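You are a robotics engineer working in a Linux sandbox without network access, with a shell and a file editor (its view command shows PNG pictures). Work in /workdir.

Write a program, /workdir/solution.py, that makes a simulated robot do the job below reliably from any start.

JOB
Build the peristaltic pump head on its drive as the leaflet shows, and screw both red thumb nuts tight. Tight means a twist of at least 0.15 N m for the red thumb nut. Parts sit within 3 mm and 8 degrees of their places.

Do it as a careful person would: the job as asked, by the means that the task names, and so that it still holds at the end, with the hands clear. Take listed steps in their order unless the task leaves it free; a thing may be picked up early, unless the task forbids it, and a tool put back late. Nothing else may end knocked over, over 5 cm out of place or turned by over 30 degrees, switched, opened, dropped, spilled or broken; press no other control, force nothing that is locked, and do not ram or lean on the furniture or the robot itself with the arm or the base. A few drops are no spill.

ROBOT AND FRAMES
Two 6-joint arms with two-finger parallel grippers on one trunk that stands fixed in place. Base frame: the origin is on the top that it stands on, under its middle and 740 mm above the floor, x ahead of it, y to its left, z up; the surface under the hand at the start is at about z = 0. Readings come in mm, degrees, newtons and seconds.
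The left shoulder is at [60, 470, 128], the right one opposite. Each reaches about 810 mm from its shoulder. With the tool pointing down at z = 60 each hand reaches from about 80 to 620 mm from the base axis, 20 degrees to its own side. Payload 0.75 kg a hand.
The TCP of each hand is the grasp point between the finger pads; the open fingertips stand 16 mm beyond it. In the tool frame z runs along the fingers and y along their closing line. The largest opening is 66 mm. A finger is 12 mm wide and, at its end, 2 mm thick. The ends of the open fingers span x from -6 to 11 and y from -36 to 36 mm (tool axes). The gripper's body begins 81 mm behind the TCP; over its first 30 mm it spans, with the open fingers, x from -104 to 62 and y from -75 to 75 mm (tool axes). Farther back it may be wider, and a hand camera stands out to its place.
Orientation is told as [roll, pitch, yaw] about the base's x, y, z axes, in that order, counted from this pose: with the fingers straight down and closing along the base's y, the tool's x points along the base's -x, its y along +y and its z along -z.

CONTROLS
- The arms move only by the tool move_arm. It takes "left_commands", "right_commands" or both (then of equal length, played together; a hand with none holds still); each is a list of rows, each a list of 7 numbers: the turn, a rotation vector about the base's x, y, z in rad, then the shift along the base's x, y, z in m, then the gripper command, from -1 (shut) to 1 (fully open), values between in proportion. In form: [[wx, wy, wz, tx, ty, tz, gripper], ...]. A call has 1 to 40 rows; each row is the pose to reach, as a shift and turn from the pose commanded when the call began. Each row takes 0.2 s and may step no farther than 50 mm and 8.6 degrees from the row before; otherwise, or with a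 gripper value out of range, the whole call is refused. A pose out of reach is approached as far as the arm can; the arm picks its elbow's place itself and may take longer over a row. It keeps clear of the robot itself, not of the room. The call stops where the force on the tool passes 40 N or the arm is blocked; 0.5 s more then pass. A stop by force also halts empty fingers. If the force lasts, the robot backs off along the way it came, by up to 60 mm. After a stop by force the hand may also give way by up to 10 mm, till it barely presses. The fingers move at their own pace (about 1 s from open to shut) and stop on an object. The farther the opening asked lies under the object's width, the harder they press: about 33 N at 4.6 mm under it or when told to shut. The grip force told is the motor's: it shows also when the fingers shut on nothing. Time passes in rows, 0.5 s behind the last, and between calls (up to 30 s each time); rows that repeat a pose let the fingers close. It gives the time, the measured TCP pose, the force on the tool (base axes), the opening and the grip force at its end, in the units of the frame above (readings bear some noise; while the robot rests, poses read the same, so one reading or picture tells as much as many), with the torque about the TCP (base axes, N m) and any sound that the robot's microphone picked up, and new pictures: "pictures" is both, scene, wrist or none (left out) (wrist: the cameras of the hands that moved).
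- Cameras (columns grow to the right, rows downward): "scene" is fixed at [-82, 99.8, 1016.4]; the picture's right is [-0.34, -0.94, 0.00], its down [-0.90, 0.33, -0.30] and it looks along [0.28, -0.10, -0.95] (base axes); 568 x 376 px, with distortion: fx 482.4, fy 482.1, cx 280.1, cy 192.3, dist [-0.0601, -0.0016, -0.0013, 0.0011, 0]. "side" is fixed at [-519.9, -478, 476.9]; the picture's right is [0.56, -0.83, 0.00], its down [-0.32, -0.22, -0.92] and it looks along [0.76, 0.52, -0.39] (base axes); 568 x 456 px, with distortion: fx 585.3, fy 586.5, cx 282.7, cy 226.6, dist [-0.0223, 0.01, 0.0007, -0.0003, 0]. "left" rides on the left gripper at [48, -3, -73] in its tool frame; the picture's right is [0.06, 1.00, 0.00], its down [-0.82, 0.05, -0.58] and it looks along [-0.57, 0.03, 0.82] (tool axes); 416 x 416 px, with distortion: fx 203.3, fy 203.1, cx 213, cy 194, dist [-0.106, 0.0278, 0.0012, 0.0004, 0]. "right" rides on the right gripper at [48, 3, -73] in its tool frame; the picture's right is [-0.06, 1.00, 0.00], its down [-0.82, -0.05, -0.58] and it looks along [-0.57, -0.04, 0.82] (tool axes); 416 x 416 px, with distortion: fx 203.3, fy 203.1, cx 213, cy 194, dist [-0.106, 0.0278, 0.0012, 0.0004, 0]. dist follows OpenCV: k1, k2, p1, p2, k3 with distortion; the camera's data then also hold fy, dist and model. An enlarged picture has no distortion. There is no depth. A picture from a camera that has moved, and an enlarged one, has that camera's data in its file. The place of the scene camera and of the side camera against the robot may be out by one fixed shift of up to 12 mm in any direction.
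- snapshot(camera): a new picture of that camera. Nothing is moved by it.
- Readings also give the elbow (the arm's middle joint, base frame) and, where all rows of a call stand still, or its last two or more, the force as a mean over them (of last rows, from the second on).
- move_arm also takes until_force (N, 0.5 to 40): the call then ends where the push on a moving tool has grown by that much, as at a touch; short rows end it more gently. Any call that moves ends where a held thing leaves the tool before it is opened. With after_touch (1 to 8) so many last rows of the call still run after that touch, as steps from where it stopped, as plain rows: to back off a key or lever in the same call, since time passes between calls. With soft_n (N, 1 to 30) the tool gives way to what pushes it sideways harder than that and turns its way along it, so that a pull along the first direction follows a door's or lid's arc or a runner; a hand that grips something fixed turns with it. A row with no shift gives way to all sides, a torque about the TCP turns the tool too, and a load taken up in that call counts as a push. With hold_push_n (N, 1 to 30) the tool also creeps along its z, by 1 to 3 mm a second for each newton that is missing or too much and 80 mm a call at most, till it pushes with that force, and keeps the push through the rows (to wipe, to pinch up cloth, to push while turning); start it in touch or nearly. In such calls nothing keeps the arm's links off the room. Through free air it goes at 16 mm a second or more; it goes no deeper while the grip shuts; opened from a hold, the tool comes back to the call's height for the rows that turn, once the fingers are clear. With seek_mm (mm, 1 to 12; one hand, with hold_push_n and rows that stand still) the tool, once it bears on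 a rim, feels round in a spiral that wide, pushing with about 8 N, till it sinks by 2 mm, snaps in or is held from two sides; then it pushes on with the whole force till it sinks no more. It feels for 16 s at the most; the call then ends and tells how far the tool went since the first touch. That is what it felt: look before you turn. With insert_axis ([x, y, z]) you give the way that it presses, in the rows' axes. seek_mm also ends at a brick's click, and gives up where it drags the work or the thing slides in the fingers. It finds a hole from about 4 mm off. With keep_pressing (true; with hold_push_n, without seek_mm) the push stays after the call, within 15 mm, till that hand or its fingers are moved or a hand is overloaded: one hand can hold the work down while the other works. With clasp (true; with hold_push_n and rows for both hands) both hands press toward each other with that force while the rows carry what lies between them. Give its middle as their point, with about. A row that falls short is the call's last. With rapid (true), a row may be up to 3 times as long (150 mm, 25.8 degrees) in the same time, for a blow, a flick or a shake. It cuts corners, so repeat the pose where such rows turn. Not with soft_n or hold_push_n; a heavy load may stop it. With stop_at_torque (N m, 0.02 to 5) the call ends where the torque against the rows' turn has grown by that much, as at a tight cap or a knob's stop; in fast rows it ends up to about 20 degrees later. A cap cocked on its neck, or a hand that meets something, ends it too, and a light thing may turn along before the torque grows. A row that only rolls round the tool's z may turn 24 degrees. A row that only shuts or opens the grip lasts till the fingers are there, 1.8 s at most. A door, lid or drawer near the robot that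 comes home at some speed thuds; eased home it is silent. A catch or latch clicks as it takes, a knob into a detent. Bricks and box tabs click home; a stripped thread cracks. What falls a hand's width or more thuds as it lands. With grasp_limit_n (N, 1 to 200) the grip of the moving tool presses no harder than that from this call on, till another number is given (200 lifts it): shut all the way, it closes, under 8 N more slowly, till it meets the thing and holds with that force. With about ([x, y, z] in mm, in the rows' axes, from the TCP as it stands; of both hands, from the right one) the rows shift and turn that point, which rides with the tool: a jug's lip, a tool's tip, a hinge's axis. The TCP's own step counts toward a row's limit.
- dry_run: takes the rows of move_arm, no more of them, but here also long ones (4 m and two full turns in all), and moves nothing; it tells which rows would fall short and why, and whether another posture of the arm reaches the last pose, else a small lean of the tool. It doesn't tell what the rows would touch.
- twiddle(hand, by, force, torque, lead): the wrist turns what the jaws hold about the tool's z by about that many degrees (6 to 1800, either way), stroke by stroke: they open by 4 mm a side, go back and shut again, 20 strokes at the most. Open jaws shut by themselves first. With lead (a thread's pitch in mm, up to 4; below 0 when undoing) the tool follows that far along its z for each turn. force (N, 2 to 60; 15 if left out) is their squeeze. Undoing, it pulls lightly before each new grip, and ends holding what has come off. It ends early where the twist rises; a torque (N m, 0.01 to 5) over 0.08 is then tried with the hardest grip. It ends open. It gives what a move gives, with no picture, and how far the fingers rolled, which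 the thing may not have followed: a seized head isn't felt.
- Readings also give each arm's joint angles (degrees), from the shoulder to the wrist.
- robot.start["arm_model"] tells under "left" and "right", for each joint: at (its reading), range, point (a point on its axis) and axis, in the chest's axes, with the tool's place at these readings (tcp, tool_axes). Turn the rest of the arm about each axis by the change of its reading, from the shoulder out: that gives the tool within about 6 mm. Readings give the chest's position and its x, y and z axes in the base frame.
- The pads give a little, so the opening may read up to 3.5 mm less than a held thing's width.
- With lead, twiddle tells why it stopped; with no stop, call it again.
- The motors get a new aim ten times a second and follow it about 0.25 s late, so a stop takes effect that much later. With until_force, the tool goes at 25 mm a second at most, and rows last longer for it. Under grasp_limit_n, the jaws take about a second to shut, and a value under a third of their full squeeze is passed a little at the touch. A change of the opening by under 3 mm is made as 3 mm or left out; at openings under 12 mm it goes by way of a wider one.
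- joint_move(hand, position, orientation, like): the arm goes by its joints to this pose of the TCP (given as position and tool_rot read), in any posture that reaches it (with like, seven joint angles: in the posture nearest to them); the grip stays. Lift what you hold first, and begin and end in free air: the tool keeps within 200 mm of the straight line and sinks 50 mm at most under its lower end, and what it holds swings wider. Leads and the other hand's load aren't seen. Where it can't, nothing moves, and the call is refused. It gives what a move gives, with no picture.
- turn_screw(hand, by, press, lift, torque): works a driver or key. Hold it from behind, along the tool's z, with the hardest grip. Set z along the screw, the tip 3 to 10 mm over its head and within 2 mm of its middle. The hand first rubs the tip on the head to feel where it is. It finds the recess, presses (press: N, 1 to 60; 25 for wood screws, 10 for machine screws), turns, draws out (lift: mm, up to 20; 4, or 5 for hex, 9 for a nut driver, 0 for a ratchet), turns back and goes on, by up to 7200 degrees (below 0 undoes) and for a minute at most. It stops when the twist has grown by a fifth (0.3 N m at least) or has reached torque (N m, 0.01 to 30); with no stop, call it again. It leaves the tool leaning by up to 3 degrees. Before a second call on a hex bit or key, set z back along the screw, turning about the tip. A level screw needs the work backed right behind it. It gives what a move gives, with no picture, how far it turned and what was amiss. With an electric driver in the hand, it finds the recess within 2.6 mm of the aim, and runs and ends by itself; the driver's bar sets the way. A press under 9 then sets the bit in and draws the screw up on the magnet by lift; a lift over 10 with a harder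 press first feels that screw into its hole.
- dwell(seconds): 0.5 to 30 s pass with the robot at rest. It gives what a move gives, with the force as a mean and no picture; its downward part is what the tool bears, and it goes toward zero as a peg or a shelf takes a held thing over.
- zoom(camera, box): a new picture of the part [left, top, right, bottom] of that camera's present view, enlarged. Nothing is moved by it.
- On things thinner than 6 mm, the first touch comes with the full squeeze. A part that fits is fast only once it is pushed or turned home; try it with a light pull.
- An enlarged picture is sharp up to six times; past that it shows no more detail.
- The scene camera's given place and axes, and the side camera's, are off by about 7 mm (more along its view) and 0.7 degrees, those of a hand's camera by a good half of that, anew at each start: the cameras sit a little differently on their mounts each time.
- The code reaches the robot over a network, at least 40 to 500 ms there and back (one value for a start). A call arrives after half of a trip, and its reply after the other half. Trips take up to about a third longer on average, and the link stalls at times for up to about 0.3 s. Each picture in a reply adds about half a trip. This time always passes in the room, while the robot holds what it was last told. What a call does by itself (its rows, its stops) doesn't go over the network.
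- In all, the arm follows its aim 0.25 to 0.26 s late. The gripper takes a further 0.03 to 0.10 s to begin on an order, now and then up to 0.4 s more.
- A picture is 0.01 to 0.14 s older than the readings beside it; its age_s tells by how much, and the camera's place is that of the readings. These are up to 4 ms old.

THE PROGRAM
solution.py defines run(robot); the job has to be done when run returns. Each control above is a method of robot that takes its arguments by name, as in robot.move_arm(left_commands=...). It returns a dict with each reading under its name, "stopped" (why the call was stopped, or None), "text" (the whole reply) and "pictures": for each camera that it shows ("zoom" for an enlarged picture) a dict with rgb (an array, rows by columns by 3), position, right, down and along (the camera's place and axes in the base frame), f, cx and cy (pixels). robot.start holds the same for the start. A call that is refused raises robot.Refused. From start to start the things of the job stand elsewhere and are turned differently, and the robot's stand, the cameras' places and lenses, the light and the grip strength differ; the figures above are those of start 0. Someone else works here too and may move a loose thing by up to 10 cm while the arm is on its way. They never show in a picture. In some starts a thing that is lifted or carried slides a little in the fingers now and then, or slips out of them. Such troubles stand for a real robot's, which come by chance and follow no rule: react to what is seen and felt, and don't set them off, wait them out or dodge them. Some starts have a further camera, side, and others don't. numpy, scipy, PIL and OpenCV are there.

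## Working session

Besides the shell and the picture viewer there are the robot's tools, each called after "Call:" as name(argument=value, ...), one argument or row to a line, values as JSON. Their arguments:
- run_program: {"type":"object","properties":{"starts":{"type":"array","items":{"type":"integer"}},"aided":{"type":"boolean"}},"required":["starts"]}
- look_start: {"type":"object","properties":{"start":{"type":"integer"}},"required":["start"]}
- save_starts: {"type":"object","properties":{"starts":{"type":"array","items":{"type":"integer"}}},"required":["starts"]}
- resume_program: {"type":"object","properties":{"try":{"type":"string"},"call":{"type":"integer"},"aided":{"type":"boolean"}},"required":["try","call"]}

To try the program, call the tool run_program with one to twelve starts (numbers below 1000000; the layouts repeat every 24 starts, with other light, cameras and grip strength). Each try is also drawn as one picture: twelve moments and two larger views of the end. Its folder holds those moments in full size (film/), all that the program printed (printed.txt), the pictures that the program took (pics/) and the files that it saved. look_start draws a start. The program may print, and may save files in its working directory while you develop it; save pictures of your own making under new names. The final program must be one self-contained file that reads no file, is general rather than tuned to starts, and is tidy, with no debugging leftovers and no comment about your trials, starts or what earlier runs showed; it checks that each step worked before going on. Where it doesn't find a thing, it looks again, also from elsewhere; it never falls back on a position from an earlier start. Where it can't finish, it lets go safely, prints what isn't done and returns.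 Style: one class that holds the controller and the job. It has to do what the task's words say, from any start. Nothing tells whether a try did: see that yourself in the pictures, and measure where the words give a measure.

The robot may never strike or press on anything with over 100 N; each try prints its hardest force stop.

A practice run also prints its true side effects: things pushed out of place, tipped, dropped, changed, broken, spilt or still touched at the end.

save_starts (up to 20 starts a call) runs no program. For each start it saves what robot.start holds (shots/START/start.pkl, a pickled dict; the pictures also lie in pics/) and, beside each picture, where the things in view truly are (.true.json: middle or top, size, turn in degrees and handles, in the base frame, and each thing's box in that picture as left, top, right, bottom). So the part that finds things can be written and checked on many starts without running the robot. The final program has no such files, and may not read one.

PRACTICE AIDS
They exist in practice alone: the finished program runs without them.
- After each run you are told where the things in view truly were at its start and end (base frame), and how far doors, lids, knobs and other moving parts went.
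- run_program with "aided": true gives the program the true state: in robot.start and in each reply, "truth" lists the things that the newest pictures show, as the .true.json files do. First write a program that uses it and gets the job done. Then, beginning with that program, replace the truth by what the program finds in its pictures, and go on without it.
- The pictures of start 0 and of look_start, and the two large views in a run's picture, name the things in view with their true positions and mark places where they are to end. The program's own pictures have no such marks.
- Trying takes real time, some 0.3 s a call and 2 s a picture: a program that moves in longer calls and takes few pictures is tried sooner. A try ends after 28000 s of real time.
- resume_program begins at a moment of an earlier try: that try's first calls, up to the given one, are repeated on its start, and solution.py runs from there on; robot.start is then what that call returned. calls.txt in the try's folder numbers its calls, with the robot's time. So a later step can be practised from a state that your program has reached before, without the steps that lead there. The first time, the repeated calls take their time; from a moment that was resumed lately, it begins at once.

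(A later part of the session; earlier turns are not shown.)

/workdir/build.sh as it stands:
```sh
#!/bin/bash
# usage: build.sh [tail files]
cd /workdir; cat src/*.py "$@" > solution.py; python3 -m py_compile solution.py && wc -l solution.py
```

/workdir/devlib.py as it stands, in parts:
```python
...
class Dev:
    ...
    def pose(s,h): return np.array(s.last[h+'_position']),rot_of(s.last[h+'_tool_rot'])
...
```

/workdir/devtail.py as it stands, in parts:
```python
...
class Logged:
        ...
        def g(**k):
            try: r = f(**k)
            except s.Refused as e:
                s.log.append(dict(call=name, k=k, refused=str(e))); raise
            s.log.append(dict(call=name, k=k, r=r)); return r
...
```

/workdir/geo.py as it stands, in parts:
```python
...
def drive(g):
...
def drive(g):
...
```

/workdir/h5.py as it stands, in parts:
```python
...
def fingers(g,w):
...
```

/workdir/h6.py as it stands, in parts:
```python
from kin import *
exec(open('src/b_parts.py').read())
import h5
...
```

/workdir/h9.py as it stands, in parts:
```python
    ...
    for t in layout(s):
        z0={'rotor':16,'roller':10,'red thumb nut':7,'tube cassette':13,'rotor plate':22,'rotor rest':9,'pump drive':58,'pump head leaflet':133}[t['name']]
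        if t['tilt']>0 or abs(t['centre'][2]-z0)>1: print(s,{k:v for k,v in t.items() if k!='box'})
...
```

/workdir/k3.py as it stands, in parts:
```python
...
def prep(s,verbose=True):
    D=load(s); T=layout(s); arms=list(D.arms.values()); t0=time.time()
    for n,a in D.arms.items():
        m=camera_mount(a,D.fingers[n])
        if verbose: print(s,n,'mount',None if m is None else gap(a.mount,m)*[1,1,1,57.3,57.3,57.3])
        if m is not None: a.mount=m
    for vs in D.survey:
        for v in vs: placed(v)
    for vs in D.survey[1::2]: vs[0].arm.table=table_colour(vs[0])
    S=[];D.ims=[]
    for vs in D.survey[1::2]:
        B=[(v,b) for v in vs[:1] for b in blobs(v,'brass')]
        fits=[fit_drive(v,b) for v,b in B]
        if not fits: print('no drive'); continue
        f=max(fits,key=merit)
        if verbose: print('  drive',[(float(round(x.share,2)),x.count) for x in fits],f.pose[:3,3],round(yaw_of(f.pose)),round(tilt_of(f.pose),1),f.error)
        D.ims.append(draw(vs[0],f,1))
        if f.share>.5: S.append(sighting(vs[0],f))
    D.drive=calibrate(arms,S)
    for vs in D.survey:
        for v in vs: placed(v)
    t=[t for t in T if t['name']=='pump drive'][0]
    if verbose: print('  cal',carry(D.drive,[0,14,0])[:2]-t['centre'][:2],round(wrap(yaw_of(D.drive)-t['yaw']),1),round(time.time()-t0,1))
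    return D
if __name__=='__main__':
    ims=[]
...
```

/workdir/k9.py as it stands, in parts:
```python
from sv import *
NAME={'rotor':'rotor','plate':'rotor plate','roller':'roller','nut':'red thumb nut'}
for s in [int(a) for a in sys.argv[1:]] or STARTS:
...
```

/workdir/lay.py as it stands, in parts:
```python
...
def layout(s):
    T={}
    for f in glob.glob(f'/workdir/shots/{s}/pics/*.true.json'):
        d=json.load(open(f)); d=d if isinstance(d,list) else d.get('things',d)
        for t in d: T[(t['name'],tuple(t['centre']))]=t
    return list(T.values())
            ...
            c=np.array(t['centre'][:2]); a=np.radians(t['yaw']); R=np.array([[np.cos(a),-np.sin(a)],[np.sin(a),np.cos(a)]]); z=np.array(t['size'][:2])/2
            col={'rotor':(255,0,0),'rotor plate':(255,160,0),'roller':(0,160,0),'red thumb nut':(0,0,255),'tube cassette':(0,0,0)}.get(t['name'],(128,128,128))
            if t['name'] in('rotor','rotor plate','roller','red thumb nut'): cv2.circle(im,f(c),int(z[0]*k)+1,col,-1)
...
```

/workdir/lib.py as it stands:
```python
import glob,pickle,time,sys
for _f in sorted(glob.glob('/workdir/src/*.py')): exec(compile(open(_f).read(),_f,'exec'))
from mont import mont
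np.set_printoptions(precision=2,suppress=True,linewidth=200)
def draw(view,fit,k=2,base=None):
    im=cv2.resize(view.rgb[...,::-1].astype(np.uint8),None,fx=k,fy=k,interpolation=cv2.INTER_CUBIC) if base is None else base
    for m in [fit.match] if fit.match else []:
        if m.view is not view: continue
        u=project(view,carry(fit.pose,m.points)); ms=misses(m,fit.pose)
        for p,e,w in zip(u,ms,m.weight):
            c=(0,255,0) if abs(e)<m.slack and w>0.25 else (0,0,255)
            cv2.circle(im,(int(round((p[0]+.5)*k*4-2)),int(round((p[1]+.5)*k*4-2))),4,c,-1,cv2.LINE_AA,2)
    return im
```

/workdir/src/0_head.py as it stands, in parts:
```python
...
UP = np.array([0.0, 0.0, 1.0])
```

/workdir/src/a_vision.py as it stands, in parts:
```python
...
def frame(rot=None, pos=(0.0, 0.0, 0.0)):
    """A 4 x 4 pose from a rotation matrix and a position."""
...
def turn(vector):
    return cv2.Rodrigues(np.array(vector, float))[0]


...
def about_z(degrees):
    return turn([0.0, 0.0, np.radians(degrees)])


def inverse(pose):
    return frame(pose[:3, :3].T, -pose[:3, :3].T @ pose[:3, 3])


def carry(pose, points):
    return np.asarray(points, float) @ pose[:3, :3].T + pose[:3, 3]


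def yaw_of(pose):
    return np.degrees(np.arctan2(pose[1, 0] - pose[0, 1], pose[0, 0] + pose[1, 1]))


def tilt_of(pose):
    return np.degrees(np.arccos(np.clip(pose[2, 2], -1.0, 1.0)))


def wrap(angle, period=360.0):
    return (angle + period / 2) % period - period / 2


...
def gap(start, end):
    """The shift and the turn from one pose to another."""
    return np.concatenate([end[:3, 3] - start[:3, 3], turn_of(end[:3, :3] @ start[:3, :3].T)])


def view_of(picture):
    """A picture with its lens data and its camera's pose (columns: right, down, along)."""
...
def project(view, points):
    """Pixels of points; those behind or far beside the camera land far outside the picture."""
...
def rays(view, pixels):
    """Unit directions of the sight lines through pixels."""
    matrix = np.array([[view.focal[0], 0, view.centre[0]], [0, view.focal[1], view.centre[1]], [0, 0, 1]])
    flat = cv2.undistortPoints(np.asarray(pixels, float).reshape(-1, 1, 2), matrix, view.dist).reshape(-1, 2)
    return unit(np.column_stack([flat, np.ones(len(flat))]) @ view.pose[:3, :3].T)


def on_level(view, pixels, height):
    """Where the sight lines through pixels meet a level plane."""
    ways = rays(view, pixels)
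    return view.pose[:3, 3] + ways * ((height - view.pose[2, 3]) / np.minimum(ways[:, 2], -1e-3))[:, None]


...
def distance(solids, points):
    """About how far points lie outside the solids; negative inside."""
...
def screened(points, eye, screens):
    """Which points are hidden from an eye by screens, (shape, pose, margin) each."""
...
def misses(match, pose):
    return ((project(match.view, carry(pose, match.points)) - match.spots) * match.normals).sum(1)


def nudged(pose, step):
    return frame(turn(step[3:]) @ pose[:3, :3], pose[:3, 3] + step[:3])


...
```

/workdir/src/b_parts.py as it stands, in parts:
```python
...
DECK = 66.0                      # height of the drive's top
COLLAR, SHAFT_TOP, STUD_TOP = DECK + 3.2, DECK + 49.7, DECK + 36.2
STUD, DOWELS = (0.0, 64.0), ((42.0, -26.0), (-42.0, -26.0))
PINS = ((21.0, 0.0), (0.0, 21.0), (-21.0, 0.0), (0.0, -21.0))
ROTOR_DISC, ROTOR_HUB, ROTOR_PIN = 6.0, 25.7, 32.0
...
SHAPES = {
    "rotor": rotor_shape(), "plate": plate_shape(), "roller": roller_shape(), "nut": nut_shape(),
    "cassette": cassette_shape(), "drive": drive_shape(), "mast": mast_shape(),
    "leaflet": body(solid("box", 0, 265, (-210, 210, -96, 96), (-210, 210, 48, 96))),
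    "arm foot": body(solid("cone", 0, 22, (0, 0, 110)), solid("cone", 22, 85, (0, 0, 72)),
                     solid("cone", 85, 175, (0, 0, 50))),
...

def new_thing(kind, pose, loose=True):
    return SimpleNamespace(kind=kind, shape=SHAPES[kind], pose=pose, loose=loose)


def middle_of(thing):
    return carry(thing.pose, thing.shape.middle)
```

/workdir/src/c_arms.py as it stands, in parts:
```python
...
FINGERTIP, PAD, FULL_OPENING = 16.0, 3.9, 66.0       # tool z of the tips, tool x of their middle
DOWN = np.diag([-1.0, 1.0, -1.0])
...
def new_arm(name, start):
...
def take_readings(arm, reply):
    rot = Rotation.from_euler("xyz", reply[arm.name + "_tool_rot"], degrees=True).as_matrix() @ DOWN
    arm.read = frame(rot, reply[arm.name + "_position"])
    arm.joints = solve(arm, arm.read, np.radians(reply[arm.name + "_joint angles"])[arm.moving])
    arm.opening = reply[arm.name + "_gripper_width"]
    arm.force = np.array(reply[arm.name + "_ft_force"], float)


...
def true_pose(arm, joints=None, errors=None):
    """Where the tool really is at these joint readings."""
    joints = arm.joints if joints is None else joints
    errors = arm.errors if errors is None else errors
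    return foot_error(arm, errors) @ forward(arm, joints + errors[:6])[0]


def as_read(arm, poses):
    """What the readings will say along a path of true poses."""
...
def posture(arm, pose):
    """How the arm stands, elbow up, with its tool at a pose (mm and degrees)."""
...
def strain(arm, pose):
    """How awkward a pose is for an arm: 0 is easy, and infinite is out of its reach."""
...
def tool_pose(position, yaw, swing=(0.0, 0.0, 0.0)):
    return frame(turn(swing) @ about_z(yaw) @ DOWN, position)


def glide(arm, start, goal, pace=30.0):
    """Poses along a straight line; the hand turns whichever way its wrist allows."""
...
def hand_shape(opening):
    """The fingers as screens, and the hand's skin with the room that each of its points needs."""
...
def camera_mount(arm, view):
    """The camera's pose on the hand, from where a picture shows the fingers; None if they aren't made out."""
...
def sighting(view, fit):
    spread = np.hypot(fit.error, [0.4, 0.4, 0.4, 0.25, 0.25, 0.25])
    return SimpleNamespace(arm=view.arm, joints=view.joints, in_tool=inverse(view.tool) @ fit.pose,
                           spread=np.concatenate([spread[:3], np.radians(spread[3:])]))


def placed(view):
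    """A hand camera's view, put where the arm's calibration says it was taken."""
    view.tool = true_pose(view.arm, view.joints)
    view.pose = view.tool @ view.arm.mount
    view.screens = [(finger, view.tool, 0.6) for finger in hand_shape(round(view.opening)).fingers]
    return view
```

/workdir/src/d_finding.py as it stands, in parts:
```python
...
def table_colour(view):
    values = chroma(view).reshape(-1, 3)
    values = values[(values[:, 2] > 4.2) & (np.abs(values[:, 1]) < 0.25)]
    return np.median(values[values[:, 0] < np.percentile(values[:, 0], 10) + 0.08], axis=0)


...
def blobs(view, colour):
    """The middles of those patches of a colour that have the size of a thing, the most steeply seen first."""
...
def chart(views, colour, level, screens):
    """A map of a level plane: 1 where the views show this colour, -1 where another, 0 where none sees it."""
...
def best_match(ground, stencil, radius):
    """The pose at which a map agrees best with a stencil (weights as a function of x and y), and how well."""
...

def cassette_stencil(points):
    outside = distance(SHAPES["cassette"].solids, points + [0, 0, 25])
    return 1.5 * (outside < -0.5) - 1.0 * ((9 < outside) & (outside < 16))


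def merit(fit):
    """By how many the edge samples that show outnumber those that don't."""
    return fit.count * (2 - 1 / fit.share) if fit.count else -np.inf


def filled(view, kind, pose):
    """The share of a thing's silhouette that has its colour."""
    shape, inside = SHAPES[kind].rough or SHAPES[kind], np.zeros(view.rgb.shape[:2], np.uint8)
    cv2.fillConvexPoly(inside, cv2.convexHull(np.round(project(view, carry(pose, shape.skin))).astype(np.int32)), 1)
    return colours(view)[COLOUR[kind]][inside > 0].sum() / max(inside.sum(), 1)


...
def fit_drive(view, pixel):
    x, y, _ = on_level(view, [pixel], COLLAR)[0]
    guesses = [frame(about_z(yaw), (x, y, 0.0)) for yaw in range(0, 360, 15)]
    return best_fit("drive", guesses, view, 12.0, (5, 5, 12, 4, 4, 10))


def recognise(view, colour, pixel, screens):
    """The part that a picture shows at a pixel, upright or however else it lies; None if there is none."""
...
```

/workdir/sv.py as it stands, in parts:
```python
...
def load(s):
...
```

```bash
cd /workdir && export OMP_NUM_THREADS=1
cat > src/e_planning.py <<'EOF'
# ---------------------------------------------------------------- planning grips and routes

def grip_table(point, depth, across, width, play, yaws, leans, cost=0.0):
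    """Ways to hold a part: this point of it lies between the pads, depth above the fingertips."""
    grips = []
    for lean in leans:
        for yaw in yaws:
            rot = about_z(yaw) @ turn([0.0, np.radians(lean), 0.0]) @ DOWN
            grips.append(SimpleNamespace(
                tool=frame(rot, point - rot @ [across, 0.0, FINGERTIP - depth]), yaw=yaw, style=(width, lean),
                width=width, opening=min(FULL_OPENING, width + 2 * play), cost=cost + (abs(lean) / 15) ** 1.5))
    return grips


ALL_ROUND, LEANS = range(0, 360, 15), (0, 15, -15, 30, -30, 45, -45)
GRIPS = {
    "rotor": (grip_table((0, 0, 20), 7, 2.0, 21.0, 6, range(45, 360, 90), [0])
              + grip_table((0, 0, 3), 2, 2.5, 58.0, 4, ALL_ROUND, LEANS[:5], 4.0)),
    "roller": grip_table((0, 0, 12), 7, 2.5, 16.0, 6, ALL_ROUND, LEANS),
    "plate": grip_table((0, 0, 5), 4, 2.5, 58.0, 4, ALL_ROUND, LEANS[:5]),
    "cassette": grip_table((0, 62, 16), 9, 2.5, 24.0, 7, (90, 270), LEANS[:5]),
    "nut": grip_table((0, 0, 9.5), 6, 0.5, 20.4, 6, ALL_ROUND, LEANS),
}
SYMMETRY = {"rotor": 90, "roller": 15, "plate": 90, "cassette": 360, "nut": 15}
STANDOFF, WIDE_BERTH, TRAVEL_HEIGHT = 45.0, 22.0, 190.0


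def backed_off(tool, length):
    return tool @ frame(None, (0, 0, -length))


def raised(pose, height):
    return frame(pose[:3, :3], pose[:3, 3] + height * UP)


def room(arm, tool, opening, things, load=None):
    """How far (mm) the hand, what it holds and the forearm stay from the table and the things."""
    hand, stand = hand_shape(round(opening)), posture(arm, tool)
    points = [carry(tool, hand.skin), np.linspace(stand.elbow, stand.wrist, 12)]
    needs = [hand.room, np.full(12, 40.0)]
    if load:
        points.append(carry(tool @ load.in_tool, load.shape.skin))
        needs.append(np.zeros(len(load.shape.skin)))
    points, needs = np.vstack(points), np.concatenate(needs)
    least = min(WIDE_BERTH + 20, (points[:, 2] - needs).min())
    for thing in things:
        near = ((points - middle_of(thing)) ** 2).sum(1) < (thing.shape.radius + thing.doubt + least + needs) ** 2
        if near.any():
            apart = distance(thing.shape.solids, carry(inverse(thing.pose), points[near]))
            least = min(least, (apart - needs[near]).min() - thing.doubt)
    return least


def grip_cost(arm, grip, pose, things, clear):
    """What speaks against holding a part like this at a pose; clear tells the way from there into the open."""
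    tool = pose @ grip.tool
    stations = [tool, clear(tool, STANDOFF / 3), clear(tool, STANDOFF)]
    cost = max(strain(arm, station) for station in stations)
    if cost == np.inf:
        return cost
    least = min(room(arm, station, grip.opening, things) for station in stations)
    return cost + 12 / (least + 0.5) if least > 0.5 else np.inf


def transfers(arms, part, seats, things, square=False):
    """The ways in which one hand can take a part and put it on one of the seats, best first."""
    styles, found = {}, []
    for grip in GRIPS[part.kind]:
        styles.setdefault((grip.style, grip.yaw % SYMMETRY[part.kind]), []).append(grip)
    for grips in sorted(styles.values(), key=lambda grips: grips[0].cost):
        if (square and grips[0].style[1]) or (found and grips[0].cost > min(way.cost for way in found)):
            continue
        for arm in arms:
            take, grip = min(((grip_cost(arm, grip, part.pose, things, backed_off), grip) for grip in grips),
                             key=lambda pair: pair[0])
            if take < np.inf:
                put, seat, end = min(((grip_cost(arm, end, seat, things, raised), seat, end)
                                      for seat in seats for end in grips), key=lambda triple: triple[0])
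                if put < np.inf:
                    found.append(SimpleNamespace(arm=arm, grip=grip, seat=seat, cost=take + put + grip.cost,
                                                 end=seat @ end.tool @ inverse(grip.tool)))
    return sorted(found, key=lambda way: way.cost)


EOF
python3 - <<'EOF'
p='src/b_parts.py'; s=open(p).read()
s=s.replace('''def new_thing(kind, pose, loose=True):
    return SimpleNamespace(kind=kind, shape=SHAPES[kind], pose=pose, loose=loose)''','''def new_thing(kind, pose, doubt=0.0, loose=False):
    """Something in the room; doubt tells by how much (mm) it may be out of that pose."""
    return SimpleNamespace(kind=kind, shape=SHAPES[kind], pose=pose, doubt=doubt, loose=loose)''')
open(p,'w').write(s)
EOF
cat > p1.py <<'EOF'
from lib import *
from lay import layout
KIND={'rotor':'rotor','rotor plate':'plate','roller':'roller','red thumb nut':'nut','tube cassette':'cassette','pump drive':'drive','pump head leaflet':'leaflet'}
def world(s):
    T={}
    for k in (s,s+24):
        if k<40:
            for t in layout(k):
                if not any(u['name']==t['name'] and np.linalg.norm(np.subtract(u['centre'],t['centre']))<12 for u in T.values()): T[len(T)]=t
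    th=[new_thing('mast',np.eye(4),4)]+[new_thing('arm foot',frame(None,(60,470*g,0)),8) for g in (1,-1)]
    for t in T.values():
        if t['name'] not in KIND: continue
        k=KIND[t['name']]; R=about_z(t['yaw']); off={'drive':14,'cassette':13}.get(k,0)
        p=np.r_[t['centre'][:2],18 if k=='plate' else 0]-R@[0,off,0]
        x=new_thing(k,frame(R,p),8 if k=='leaflet' else 0,k not in('drive','leaflet')); x.tilt=t['tilt']; th.append(x)
    return th
def seats(kind,drive,i):
    P={'rotor':[(0,0,COLLAR)],'roller':[(*p,COLLAR+6) for p in PINS[i:]],'plate':[(0,0,COLLAR+25.7)],'cassette':[(0,0,DECK)],'nut':[(0,0,COLLAR+33.7),(*STUD,DECK+26)][i:]}[kind]
    return [drive@frame(None,p) for p in P]
if __name__=='__main__':
  st=pickle.load(open('shots/0/start.pkl','rb')); arms=[new_arm(n,st) for n in ('right','left')]
  for s in range(24):
    th=world(s); d=[t for t in th if t.kind=='drive'][0]; o=[]; t0=time.time()
    for kind in ('rotor','roller','plate','cassette','nut'):
        for i,p in enumerate([t for t in th if t.kind==kind and t.loose]):
            S=seats(kind,d.pose,i)[:1]; others=[t for t in th if t is not p]
            w=transfers(arms,p,S,others,kind=='nut')
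            if w: o.append(f"{kind[:3]}:{w[0].arm.name[0]}{w[0].grip.style[1] or ''}{'rim' if kind=='rotor' and w[0].grip.width>50 else ''}/{w[0].cost:.0f}")
            else:
                can=[(grip_cost(a,g,p.pose,others,backed_off)+g.cost,a.name[0],g.style[1]) for a in arms for g in GRIPS[kind]]; c=min(can)
                o.append(f"{kind[:3]}:RELAY({c[1]}{c[2]})" if c[0]<np.inf else f"{kind[:3]}:NONE{p.pose[:2,3].round()}")
            p.pose=S[0]; p.loose=False
    print(s,d.pose[:2,3].round(),*o,round(time.time()-t0))
EOF
python3 p1.py
```

```text
0 [180.  44.] rot:r/3 rol:r/7 rol:r/5 rol:r/5 rol:l-30/18 pla:r-15/3 cas:l/3 nut:l/6 nut:l/6 4
1 [253. -18.] rot:r/2 rol:r/4 rol:r/5 rol:r/5 rol:r/6 pla:r/2 cas:l/3 nut:l/8 nut:l/6 4
2 [163. -65.] rot:l/10 rol:r/4 rol:r/5 rol:l-15/13 rol:l/10 pla:l-15/3 cas:r/3 nut:r/6 nut:r/6 4
3 [176.  -8.] rot:r/2 rol:r-15/7 rol:r/5 rol:RELAY(r-30) rol:r/5 pla:r/2 cas:l/3 nut:NONE[78. -2.] nut:l/6 5
4 [276.  79.] rot:l/3 rol:l/6 rol:r15/24 rol:r30/11 rol:r-15/7 pla:r-30/5 cas:l/3 nut:l/6 nut:l/6 3
5 [197.  91.] rot:RELAY(r0) rol:l/4 rol:l/5 rol:RELAY(r0) rol:l-15/7 pla:r-15/4 cas:l15/7 nut:l/11 nut:l/6 4
6 [266. 104.] rot:RELAY(r0) rol:l/4 rol:l/5 rol:l-15/7 rol:l/5 pla:r-30/6 cas:l15/8 nut:l/6 nut:l/6 5
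7 [180.  60.] rot:r/6 rol:l/4 rol:r/10 rol:l-15/7 rol:r/7 pla:r-15/3 cas:l/3 nut:l/6 nut:l/7 4
8 [223.  35.] rot:r/4 rol:r/6 rol:r/12 rol:r/6 rol:r/5 pla:r-15/3 cas:l/5 nut:l/6 nut:l/6 4
9 [226.  68.] rot:RELAY(r0) rol:r-15/11 rol:r-15/7 rol:r-15/7 rol:l-15/7 pla:r-15/3 cas:l/3 nut:l/6 nut:l/6 5
10 [209.  13.] rot:r/3 rol:r/4 rol:r/5 rol:r/6 rol:r/6 pla:r/2 cas:l/3 nut:l/6 nut:l/6 4
11 [190.  61.] rot:r/7 rol:l-15/8 rol:l/5 rol:r-15/7 rol:r/6 pla:r-15/3 cas:l15/7 nut:l/6 nut:l/6 6
12 [190. -62.] rot:r/2 rol:r/4 rol:l/6 rol:r/5 rol:r/6 pla:r/2 cas:l/5 nut:RELAY(l0) nut:l/6 5
13 [270.  93.] rot:RELAY(r0) rol:RELAY(r0) rol:l/5 rol:l-15/7 rol:l/5 pla:l-30/5 cas:l/3 nut:l/6 nut:l/6 6
14 [180.  60.] rot:r/6 rol:r/5 rol:r/10 rol:r-15/13 rol:r/7 pla:r-15/3 cas:l/3 nut:RELAY(l15) nut:l/6 5
15 [254. -31.] rot:r/2 rol:r/4 rol:r/5 rol:r/5 rol:r-30/14 pla:r/2 cas:l/3 nut:l/11 nut:l/6 4
16 [235.  38.] rot:r/5 rol:r/5 rol:l/5 rol:l/6 rol:l/8 pla:r15/3 cas:l/3 nut:l/6 nut:l/7 6
17 [248.  60.] rot:RELAY(r0) rol:l-15/7 rol:r15/7 rol:l/5 rol:l/5 pla:r-15/3 cas:l/3 nut:l/6 nut:l/6 5
18 [266. 109.] rot:RELAY(r0) rol:l/4 rol:l-45/16 rol:l-15/7 rol:r-15/10 pla:l-15/5 cas:l/3 nut:l/6 nut:l/6 5
19 [133.  49.] rot:r/3 rol:r15/11 rol:l/5 rol:l-15/7 rol:l-15/11 pla:r/3 cas:l/3 nut:l/6 nut:l/6 6
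20 [267.  52.] rot:RELAY(r0) rol:r-15/7 rol:r-15/7 rol:l/5 rol:r-15/14 pla:r-15/3 cas:l/4 nut:RELAY(r30) nut:l/7 5
21 [235.  69.] rot:RELAY(r0) rol:l/4 rol:l/5 rol:l-45/15 rol:l-15/7 pla:r-15/4 cas:l/4 nut:l/6 nut:l/6 5
22 [147. 110.] rot:RELAY(r0) rol:l/4 rol:l/6 rol:RELAY(r0) rol:l/5 pla:r-15/6 cas:l-15/5 nut:l/6 nut:l/6 6
23 [204. -43.] rot:r/7 rol:r-15/7 rol:r/5 rol:r/5 rol:r/5 pla:r/2 cas:l15/7 nut:l/10 nut:NONE[107. 355.] 4
```

```bash
cd /workdir && export OMP_NUM_THREADS=1 && cat >> src/e_planning.py <<'EOF'
def within_reach(arm, position, yaw):
    """An easy pose with the fingers down, as near as may be to the one asked for."""
    easy = np.array([220.0, 200.0 * arm.side, position[2]])
    for share in np.linspace(0, 1, 21):
        for change in (0, 30, -30, 60, -60, 90, -90, 135, -135, 180):
            pose = tool_pose(position + share * (easy - position), yaw + change)
            if strain(arm, pose) < 3:
                yield pose


def route(arm, goal, opening, things):
    """A path to a pose that gives everything a wide berth, except as it begins and ends; None if there is none."""
    start, chance = true_pose(arm), np.random.default_rng(0)
    ends = [(pose[:3, 3], room(arm, pose, opening, things, arm.load)) for pose in (start, goal)]

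    def leg(first, last, berth):
        least = np.inf
        for pose in glide(arm, first, last, 12.0):
            free = room(arm, pose, opening, things, arm.load)
            need = min([berth] + [at_end - 1.5 + 0.15 * np.linalg.norm(pose[:3, 3] - end) for end, at_end in ends])
            if free < need or (strain(arm, pose) == np.inf and np.linalg.norm(pose[:3, 3] - ends[0][0]) > 30):
                return None
            least = min(least, free)
        return glide(arm, first, last, float(np.clip(1.2 * least, 12, 36)))

    def over(pose, scatter):
        height = max(TRAVEL_HEIGHT - pose[2, 3], 0.0)
        stop = raised(pose, height * (1 - scatter * chance.random()))
        return nudged(stop, scatter * chance.normal(size=6) * [45, 45, 25, 0.15, 0.15, 0.3])

    for attempt in range(400):
        scatter, stops = min(max(attempt - 1, 0) / 25, 1.0), [start, goal]
        if attempt:
            stops[1:1] = [over(start, scatter), over(goal, scatter)]
        if attempt and attempt % 2 == 0:
            middle = (stops[1][:3, 3] + stops[2][:3, 3]) / 2 + scatter * chance.normal(size=3) * [90, 70, 20]
            middle[2] = max(middle[2], TRAVEL_HEIGHT)
            stops.insert(2, next(within_reach(arm, middle, yaw_of(stops[chance.integers(1, 3)][:3, :3] @ DOWN)), start))
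        path = []
        for first, last in zip(stops, stops[1:]):
            poses = leg(first, last, WIDE_BERTH if attempt < 150 else WIDE_BERTH / 2)
            if poses is None:
                break
            path += poses
        else:
            return path
    return None


EOF
cat > src/m_control.py <<'EOF'
# ---------------------------------------------------------------- the controller and the job

# The heights above its seat at which a part meets the pins or the shaft that it goes on.
ENTRIES = {"rotor": (46.5, 23.0), "roller": (26.0,), "plate": (21.0, 6.5), "cassette": (37.0, 14.0), "nut": (0.0,)}


class PumpBuilder:
    def __init__(self, robot):
        self.robot = robot
        self.arms = [new_arm(name, robot.start) for name in ("right", "left")]
        self.mast = new_thing("mast", np.eye(4), 15.0)
        self.feet = [new_thing("arm foot", frame(None, arm.shoulder * [1, 1, 0]), 8.0) for arm in self.arms]
        self.things = [self.mast, *self.feet]
        self.drive, self.rotor, self.table, self.at_work = None, None, None, None

    def others(self, *spared):
        return [thing for thing in self.things if not any(thing is one for one in spared)]

    def screens(self, *spared):
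        return [(thing.shape, thing.pose, min(thing.doubt, 4.0) + 0.4) for thing in self.others(*spared)]

    # -------- moving

    def heard(self, reply):
        for arm in self.arms:
            take_readings(arm, reply)
        return reply

    def move(self, arm, path, opening=None, hold=0, **options):
        """Take the tool through true poses; the last of them is held for some rows more."""
        if opening is not None:
            arm.asked = opening
        grip = float(np.clip(2 * arm.asked / FULL_OPENING - 1, -1, 1))
        readings = as_read(arm, path)
        readings += [readings[-1]] * hold
        origin = arm.read
        for first in range(0, len(readings), 24):
            stretch = readings[first:first + 24]
            steps = [gap(origin, pose) for pose in stretch]
            rows = [[*step[3:].tolist(), *(step[:3] / 1000).tolist(), grip] for step in steps]
            reply = self.heard(self.robot.move_arm(**{arm.name + "_commands": rows}, **options))
            origin = stretch[-1]
            if reply["stopped"]:
                break
        return reply

    def slide(self, arm, goal, pace=10.0, **options):
        return self.move(arm, glide(arm, true_pose(arm), goal, pace), **options)

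    def set_jaws(self, arm, opening):
        self.move(arm, [true_pose(arm)], opening, hold=1)

    def settle(self, arm, goal, slack=0.5, point=(0.0, 0.0, FINGERTIP)):
        """Edge up to a pose till a point of the tool is within slack (mm) of its place, sideways."""
        for _ in range(7):
            now = true_pose(arm)
            miss = carry(goal, point) - carry(now, point)
            if np.hypot(*miss[:2]) < slack and abs(miss[2]) < 1.2 and np.linalg.norm(gap(now, goal)[3:]) < 0.025 * slack:
                return True
            self.slide(arm, goal, hold=1)
        return False

    def travel(self, arm, goal, opening=None):
        """Go to a pose through the open, once the other arm is out of the way."""
        if self.at_work not in (None, arm):
            self.park(self.at_work)
        self.at_work = arm
        opening = arm.asked if opening is None else opening
        path = route(arm, goal, max(opening, arm.opening), self.things)
        if path is None:
            raise RuntimeError("no free way for the %s hand" % arm.name)
        stopped = self.move(arm, path, opening, hold=2)["stopped"]
        if stopped:
            raise RuntimeError("the %s hand was stopped on its way: %s" % (arm.name, stopped))

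    def park(self, arm):
        self.travel(arm, tool_pose([200, 360 * arm.side, 300], -45 * arm.side), FULL_OPENING)
        self.at_work = None

    def go_over(self, arm, point, height, yaw):
        """Go, fingers down, to the free place nearest to the one above a point."""
        for pose in within_reach(arm, np.array([point[0], point[1], height], float), yaw):
            if room(arm, pose, FULL_OPENING, self.things) > WIDE_BERTH:
                return self.travel(arm, pose, FULL_OPENING)
        raise RuntimeError("no free place to look from")

    # -------- looking

    def seen_by(self, arm, picture):
        view = view_of(picture)
        view.arm, view.joints, view.opening = arm, arm.joints, arm.opening
        return placed(view)

    def look(self, arm):
        return self.seen_by(arm, self.robot.snapshot(camera=arm.name)["pictures"][arm.name])

    def zoom(self, arm, point, radius):
        """An enlarged picture of what lies within a radius of a point."""
        lens, size = arm.lens, arm.lens.rgb.shape[0]
        lens.pose = true_pose(arm) @ arm.mount
        ring = project(lens, point + radius * np.vstack([lens.pose[:3, :2].T, -lens.pose[:3, :2].T]))
        half = float(np.clip(np.ptp(ring, axis=0).max() / 2, size / 12, size / 2))
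        x, y = np.clip((ring.min(0) + ring.max(0)) / 2, half, size - half).tolist()
        reply = self.robot.zoom(camera=arm.name, box=[x - half, y - half, x + half, y + half])
        return self.seen_by(arm, reply["pictures"]["zoom"])

    def place_camera(self, arm):
        """Find out how the camera sits on the hand; tell whether that worked."""
        mount = camera_mount(arm, self.zoom(arm, carry(true_pose(arm), [0, 0, 8]), 50))
        if mount is not None:
            arm.mount = mount
        return mount is not None

    def sight_drive(self, arm, wide):
        """A sighting of the drive, if the arm's wide view shows its collar."""
        for pixel in blobs(wide, "brass")[:3]:
            fit = fit_drive(wide, pixel)
            if fit.share > LIKELY:
                view = self.zoom(arm, carry(fit.pose, [0, 14, DECK]), 105)
                fit = fit_shape(SHAPES["drive"], fit.pose, view, (3, 2, 1, 0.6), (3, 3, 4, 3, 3, 3))
                if fit.share > LIKELY:
                    return sighting(view, fit)
        return None

    def survey(self):
        """Look the table over with both hands, and learn from the drive how the arms differ from their readings."""
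        for arm in self.arms:
            self.park(arm)
        views, sightings = [], []
        for arm in self.arms:
            known, found = False, None
            for number, (x, y, yaw) in enumerate([(130, 280, -90), (170, 70, -90), (240, 100, 0), (200, 0, -45)]):
                if number >= 2 and found:
                    break
                self.go_over(arm, (x, y * arm.side), 300, yaw * arm.side)
                known = known or self.place_camera(arm)
                views.append(self.look(arm))
                if number == 0:
                    arm.table = table_colour(views[-1])
                elif known:
                    found = self.sight_drive(arm, views[-1])
            if not found:
                raise RuntimeError("the %s hand doesn't find the drive" % arm.name)
            sightings.append(found)
            if not self.drive:
                self.drive = new_thing("drive", np.eye(4))
                self.things.append(self.drive)
            self.drive.pose = calibrate(self.arms, sightings)
            for height, yaw in ((215, -10), (190, -150)):
                self.go_over(arm, middle_of(self.drive), height, yaw * arm.side)
                view = self.zoom(arm, carry(self.drive.pose, [0, 14, DECK]), 105)
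                fit = fit_shape(self.drive.shape, self.drive.pose, view, (16, 8, 4, 2, 1, 0.6), (12, 12, 8, 4, 4, 5))
                if fit.share > LIKELY:
                    sightings.append(sighting(view, fit))
                    self.drive.pose = calibrate(self.arms, sightings)
        self.map_table([placed(view) for view in views])

    def map_table(self, views):
        for view in views:
            fit = fit_shape(self.mast.shape, self.mast.pose, view, (self.mast.doubt + 6, 8, 3),
                            (self.mast.doubt, self.mast.doubt, 0.5, 0.1, 0.1, 0.1), self.screens(self.mast))
            if fit.share > 0.4 and fit.count > 20:
                self.mast.pose, self.mast.doubt = fit.pose, 4.0
        for arm, foot in zip(self.arms, self.feet):
            foot.pose[:2, 3] = arm.shoulder[:2] + arm.errors[6:8]
        self.table = chart(views, "table", 0.0, self.screens())
        agreement, pose = best_match(self.table, leaflet_stencil, 290)
        if agreement > LIKELY:
            self.things.append(new_thing("leaflet", pose, 10.0))
        self.take_stock(views)

    def loose(self, *kinds):
        return [thing for thing in self.things if thing.loose and thing.kind in kinds]

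    def take_stock(self, views):
        """Note the loose parts that these views show and that aren't known yet."""
        if not any(thing.kind == "cassette" for thing in self.things):
            agreement, pose = best_match(chart(views, "dark", 24.0, self.screens()), cassette_stencil, 100)
            if agreement > LIKELY:
                self.things.append(new_thing("cassette", pose, 4.0, True))
        for colour in ("blue", "red", "light"):
            patches = [(rays(view, [pixel])[0, 2], view, pixel) for view in views for pixel in blobs(view, colour)]
            for _, view, pixel in sorted(patches, key=lambda patch: patch[0]):
                place = on_level(view, [pixel], PATCHES[colour][0])
                twins = [thing for thing in self.things if COLOUR.get(thing.kind) == colour
                         and np.linalg.norm(middle_of(thing) - place) < thing.shape.radius + 2 * thing.doubt]
                if not twins and not screened(place, view.pose[:3, 3], self.screens(*self.loose(*COLOUR)))[0]:
                    fit = recognise(view, colour, pixel, self.screens(*self.loose(*COLOUR)))
                    if fit:
                        self.things.append(new_thing(fit.kind, fit.pose, 4.0, True))

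    def examine(self, arm, part):
        """Look at a loose part from close by and bring its pose up to date; forget it if it isn't there."""
        view = self.zoom(arm, middle_of(part), part.shape.radius + 12 + 3 * part.doubt)
        screens = [(thing.shape, thing.pose, 0.5) for thing in self.others(part) if not thing.loose]
        upright = tilt_of(part.pose) < 5
        guess = frame(about_z(yaw_of(part.pose)), part.pose[:3, 3]) if upright else part.pose
        spread = (8, 8, 3, 1, 1, 8) if upright else (8, 8, 4, 6, 6, 8)
        fit = best_fit(part.kind, [guess], view, 5 + 2 * part.doubt, spread, screens)
        if part.kind in COLOUR and not (fit.share > SURE and filled(view, part.kind, fit.pose) > 0.6):
            near = [pixel for pixel in blobs(view, COLOUR[part.kind])
                    if np.linalg.norm(on_level(view, [pixel], middle_of(part)[2]) - middle_of(part)) < 35]
            other = recognise(view, COLOUR[part.kind], near[0], screens) if near else None
            if other and other.merit > merit(fit):
                fit, part.kind, part.shape = other, other.kind, SHAPES[other.kind]
        if fit.share < LIKELY:
            self.things = self.others(part)
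            self.take_stock([self.look(arm)])
            return False
        part.pose, part.doubt = fit.pose, 0.0
        return True

    def check_load(self, arm):
        """See how the held part sits in the fingers."""
        part = arm.load
        view = self.zoom(arm, carry(true_pose(arm) @ part.in_tool, part.shape.middle), part.shape.radius + 8)
        view.pose, view.screens = arm.mount, [(finger, np.eye(4), margin) for finger, _, margin in view.screens]
        fit = fit_shape(part.shape, part.in_tool, view, (4, 2, 1, 0.6), (3, 0.5, 2, 1, 3, 3))
        if fit.share < LIKELY:
            raise RuntimeError("the %s isn't seen in the fingers" % part.kind)
        part.in_tool = fit.pose

    def check_base(self, arm, base):
        """See where the drive, or the rotor on it, is from here."""
        centre, radius = ([0, 14, DECK], 90) if base is self.drive else (base.shape.middle, 42)
        view = self.zoom(arm, carry(base.pose, centre), radius)
        screens = self.screens(base) + [(arm.load.shape, view.tool @ arm.load.in_tool, 1.0)]
        fit = fit_shape(base.shape, base.pose, view, (4, 2, 1, 0.6), (3, 3, 1.5, 0.5, 0.5, 2), screens)
        if fit.share < LIKELY:
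            raise RuntimeError("the %s isn't where it was" % base.kind)
        return fit.pose

    # -------- handling parts

    def take(self, arm, part, grip):
        """Pick a part up; tell whether it is in the hand."""
        expected = part.pose @ grip.tool
        self.travel(arm, backed_off(expected, STANDOFF), grip.opening)
        kind = part.kind
        if not self.examine(arm, part) or part.kind != kind:
            return False
        tool = part.pose @ grip.tool
        change = gap(expected, tool)
        if np.linalg.norm(change[:3]) > 20 or np.linalg.norm(change[3:]) > 0.25:
            return False
        self.settle(arm, backed_off(tool, 22), 1.0)
        self.slide(arm, backed_off(tool, 2), 5.0, until_force=20)
        self.settle(arm, tool, 1.0)
        self.set_jaws(arm, 0.0)
        if abs(arm.opening + 1.5 - grip.width) > 4:
            self.set_jaws(arm, grip.opening)
            self.slide(arm, backed_off(tool, STANDOFF))
            return False
        part.in_tool = inverse(true_pose(arm)) @ part.pose
        part.in_tool[:3, 3] -= [0, carry(part.in_tool, carry(grip.tool, [0, 0, 10]))[1], 0]
        arm.load, self.things = part, self.others(part)
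        self.slide(arm, raised(tool, 30))
        return True

    def lower(self, arm, goal):
        """Lower the hand gently; tell by how much it stays above the goal."""
        for _ in range(3):
            before = true_pose(arm)[2, 3]
            self.slide(arm, goal, 3.0, until_force=15)
            above = true_pose(arm)[2, 3] - goal[2, 3]
            if above < 1.0 or before - true_pose(arm)[2, 3] < 0.7:
                break
        return above

    def let_go(self, arm):
        part = arm.load
        part.pose = true_pose(arm) @ part.in_tool
        self.set_jaws(arm, min(FULL_OPENING, arm.opening + 11))
        arm.load = None
        self.things.append(part)
        self.slide(arm, raised(true_pose(arm), STANDOFF), hold=2)

    def mount(self, arm, way, base):
        """Put the held part on its seat."""
        part, entries = arm.load, ENTRIES[arm.load.kind]
        self.travel(arm, raised(way.end, entries[0] + 14) @ inverse(part.in_tool))
        self.check_load(arm)
        seat = self.check_base(arm, base) @ inverse(base.pose) @ way.seat
        spin = yaw_of(inverse(seat) @ true_pose(arm) @ part.in_tool)
        step = SYMMETRY[part.kind]
        seat = seat @ frame(about_z(spin if step < 90 else spin - wrap(spin, step)))
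        goal = seat @ inverse(part.in_tool)
        self.settle(arm, raised(goal, entries[0] + 3), 0.5, part.in_tool[:3, 3])
        for entry in entries[1:]:
            self.lower(arm, raised(goal, entry + 3))
            self.settle(arm, raised(goal, entry + 3), 0.7, part.in_tool[:3, 3])
        above = self.lower(arm, raised(goal, -1.0))
        return seat, above - 1.0

    def fit_part(self, kind, base, offsets):
        for _ in range(6):
            parts = self.loose(kind)
            if not parts:
                raise RuntimeError("no %s found" % kind)
            part = parts[0]
            seats = [base.pose @ frame(None, offset) for offset in offsets]
            way = transfers(self.arms, part, seats, self.others(part), kind == "nut")[0]
            if self.take(way.arm, part, way.grip):
                seat, above = self.mount(way.arm, way, base)
                offsets.pop([i for i, one in enumerate(seats) if one is way.seat][0])
                if kind == "nut":
                    return part
                self.let_go(way.arm)
                view = self.zoom(way.arm, middle_of(part), part.shape.radius + 10)
                fit = fit_shape(part.shape, seat, view, (4, 2, 1, 0.6), (2, 2, 3, 1, 1, 3), self.screens(part))
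                part.pose, part.loose = fit.pose, False
                return part

    def build(self):
        self.survey()
        self.rotor = self.fit_part("rotor", self.drive, [(0, 0, COLLAR)])
        pins = [(*pin, ROTOR_DISC) for pin in PINS]
        for _ in PINS:
            self.fit_part("roller", self.rotor, pins)
        self.fit_part("plate", self.rotor, [(0, 0, ROTOR_HUB)])
        self.fit_part("cassette", self.drive, [(0, 0, DECK)])
        self.fit_part("nut", self.drive, [(0, 0, SHAFT_TOP)])


EOF
cat > devtail.py <<'EOF'
import pickle, time, traceback, functools
class Logged:
    def __init__(s, robot):
        s._r = robot; s.start = robot.start; s.Refused = robot.Refused; s.log = [dict(call='start', r=robot.start)]; s.n = 0; s.lines = []; s.depth = 0
    def __getattr__(s, name):
        f = getattr(s._r, name)
        def g(**k):
            s.n += 1
            try: r = f(**k)
            except s.Refused as e:
                s.log.append(dict(call=name, n=s.n, k=k, refused=str(e))); s.say('REFUSED', name, str(e)[:200]); raise
            s.log.append(dict(call=name, n=s.n, k=k, r=r))
            if name not in ('move_arm', 'zoom', 'snapshot', 'dry_run'): s.say(name, k, r['text'][:0], r.get('stopped'))
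            return r
        return g
    def say(s, *a): s.lines.append('%3d ' % s.n + ' ' * s.depth + ' '.join(str(x) for x in a))
    def note(s, tag, **k): s.log.append(dict(call='note', n=s.n, tag=tag, **k))
    def save(s):
        pickle.dump(s.log, open('log.pkl', 'wb')); open('trace.txt', 'w').write('\n'.join(s.lines) + '\n')
R = None
np.set_printoptions(precision=1, suppress=True, linewidth=200)
DEG = np.array([1, 1, 1] + [57.3] * 3)
def brief(x):
    if isinstance(x, SimpleNamespace):
        if hasattr(x, 'shoulder'): return x.name[0].upper()
        if hasattr(x, 'share'): return 'fit %.2f/%d' % (x.share, x.count)
        if hasattr(x, 'kind'): return '%s%s' % (x.kind, x.pose[:3, 3])
        if hasattr(x, 'style'): return 'grip%s/%d' % (x.style, x.yaw)
        return '.'
    if isinstance(x, np.ndarray): return str(x[:3, 3]) if x.shape == (4, 4) else str(x) if x.size < 7 else '.'
    if isinstance(x, float): return '%.1f' % x
    if isinstance(x, (list, tuple)): return '[%s]' % ' '.join(brief(y) for y in x) if len(x) < 4 else '[%d]' % len(x)
    if isinstance(x, dict): return '.'
    return str(x)
def traced(name, f):
    @functools.wraps(f)
    def g(self, *a, **k):
        R.say('>' + name, *[brief(x) for x in a]); R.depth += 1
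        try: r = f(self, *a, **k)
        finally: R.depth -= 1
        if r is not None: R.say('<' + name, brief(r))
        return r
    return g
def instrument():
    global fit_shape, best_fit, calibrate
    quiet = {'heard', 'others', 'screens', 'slide', 'seen_by', 'look', 'zoom', 'loose', 'move', 'set_jaws'}
    for n, f in list(vars(PumpBuilder).items()):
        if callable(f) and n[0] != '_' and n not in quiet: setattr(PumpBuilder, n, traced(n, f))
    mv = PumpBuilder.move
    def move(self, arm, path, opening=None, hold=0, **o):
        p0 = true_pose(arm); r = mv(self, arm, path, opening, hold, **o); p = true_pose(arm)
        R.say('mv', len(path), 'went', gap(p0, p)[:3], 'off', gap(path[-1], p) * DEG, 'F', arm.force, 'w', arm.opening, o or '', r['stopped'] or '')
        return r
    PumpBuilder.move = move
    state = dict(inside=0); fs, bf, cb = fit_shape, best_fit, calibrate
    def rec(kind, guess, view, r, t0):
        R.say('fit', kind, '%.2f/%d' % (r.share, r.count), 'at', r.pose[:3, 3], 'yaw %.1f tilt %.1f' % (yaw_of(r.pose), tilt_of(r.pose)), 'd', gap(guess, r.pose) * DEG, 'err', np.array2string(r.error, precision=2), '%.1fs' % (time.process_time() - t0))
        m = r.match
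        if m: R.note('fit', kind=kind, rgb=view.rgb.astype(np.uint8), px=project(view, carry(r.pose, m.points)), good=(np.abs(misses(m, r.pose)) < m.slack) & (m.weight > .25), share=r.share, pose=r.pose, guess=guess,
                     view={k: v for k, v in vars(view).items() if k in ('pose', 'focal', 'centre', 'dist', 'opening', 'tool')})
    def fit_shape(shape, guess, view, *a):
        t0 = time.process_time(); r = fs(shape, guess, view, *a)
        if not state['inside']: rec(([k for k, v in SHAPES.items() if v is shape] + ['fingers'])[0], guess, view, r, t0)
        return r
    def best_fit(kind, guesses, view, *a):
        t0 = time.process_time(); state['inside'] += 1
        try: r = bf(kind, guesses, view, *a)
        finally: state['inside'] -= 1
        rec(kind + '*', guesses[0], view, r, t0); return r
    def calibrate(arms, sightings):
        d = cb(arms, sightings)
        R.say('cal', d[:2, 3], '%.1f' % yaw_of(d), *[gap(d, true_pose(s.arm, s.joints) @ s.in_tool) * DEG for s in sightings[-3:]]); return d
    globals().update(fit_shape=fit_shape, best_fit=best_fit, calibrate=calibrate)
def run(robot):
    global R
    R = Logged(robot); instrument(); B = PumpBuilder(R)
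    try: dev(B)
    except Exception: R.say(traceback.format_exc()); print(traceback.format_exc()[-400:])
    finally:
        R.say('cpu %.0f' % time.process_time()); R.save()
        pickle.dump({k: v for k, v in vars(B).items() if k != 'robot'}, open('state.pkl', 'wb'))
def dev(B): B.build()
EOF
sed -i 's/if self.at_work not in (None, arm):/if self.at_work and self.at_work is not arm:/' src/m_control.py
./build.sh devtail.py
```

```text
1411 solution.py
```

Call:
run_program(
  starts=[1],
)

```text
start 1: the program ran to its end; ended at 199 s after 114 calls; force stops 1, the hardest at 45 N; side effects: none; picture: runs/008_start1/film.png
truly, at the start (base frame, mm): pump drive middle [247.0, -5.0, 58.0], turned 26.0 degrees; rotor middle [215.0, -365.0, 16.0], turned -124.0 degrees; rotor plate middle [202.0, -268.0, 22.0], turned -90.0 degrees; roller middle [90.0, -323.0, 10.0], turned 140.0 degrees; roller middle [283.0, -145.0, 10.0], turned -154.0 degrees; roller middle [116.0, -174.0, 10.0], turned -144.0 degrees; roller middle [94.0, 42.0, 10.0], turned 89.0 degrees; tube cassette middle [259.0, 295.0, 13.0], turned 41.0 degrees; red thumb nut middle [181.0, 175.0, 7.0], turned 104.0 degrees; red thumb nut middle [28.0, 210.0, 7.0], turned -43.0 degrees; pump head leaflet middle [505.0, 72.0, 133.0], turned -90.0 degrees; rotor rest middle [201.0, -224.0, 9.0], turned -90.0 degrees
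truly, at the end (base frame, mm): pump drive middle [247.0, -5.0, 58.0], turned 26.0 degrees; rotor middle [253.0, -18.0, 85.0], turned -66.0 degrees; rotor plate middle [202.0, -268.0, 22.0], turned -90.0 degrees; roller middle [272.0, -9.0, 85.0], turned 42.0 degrees; roller middle [283.0, -145.0, 10.0], turned -154.0 degrees; roller middle [234.0, -26.0, 85.0], turned -142.0 degrees; roller middle [94.0, 42.0, 10.0], turned 89.0 degrees; tube cassette middle [259.0, 295.0, 13.0], turned 41.0 degrees; red thumb nut middle [181.0, 175.0, 7.0], turned 104.0 degrees; red thumb nut middle [28.0, 210.0, 7.0], turned -43.0 degrees; rotor rest middle [201.0, -224.0, 9.0], turned -90.0 degrees; pump head leaflet middle [505.0, 72.0, 133.0], turned -90.0 degrees
 1243, in take
    self.travel(arm, backed_off(expected, STANDOFF), grip.opening)
    ~~~~~~~~~~~^^^^^^^^^^^^^^^^^^^^^^^^^^^^^^^^^^^^^^^^^^^^^^^^^^^
  File "solution.py", line 1368, in g
    try: r = f(self, *a, **k)
             ~^^^^^^^^^^^^^^^
  File "solution.py", line 1076, in travel
    raise RuntimeError("no free way for the %s hand" % arm.name)
RuntimeError: no free way for the right hand
```

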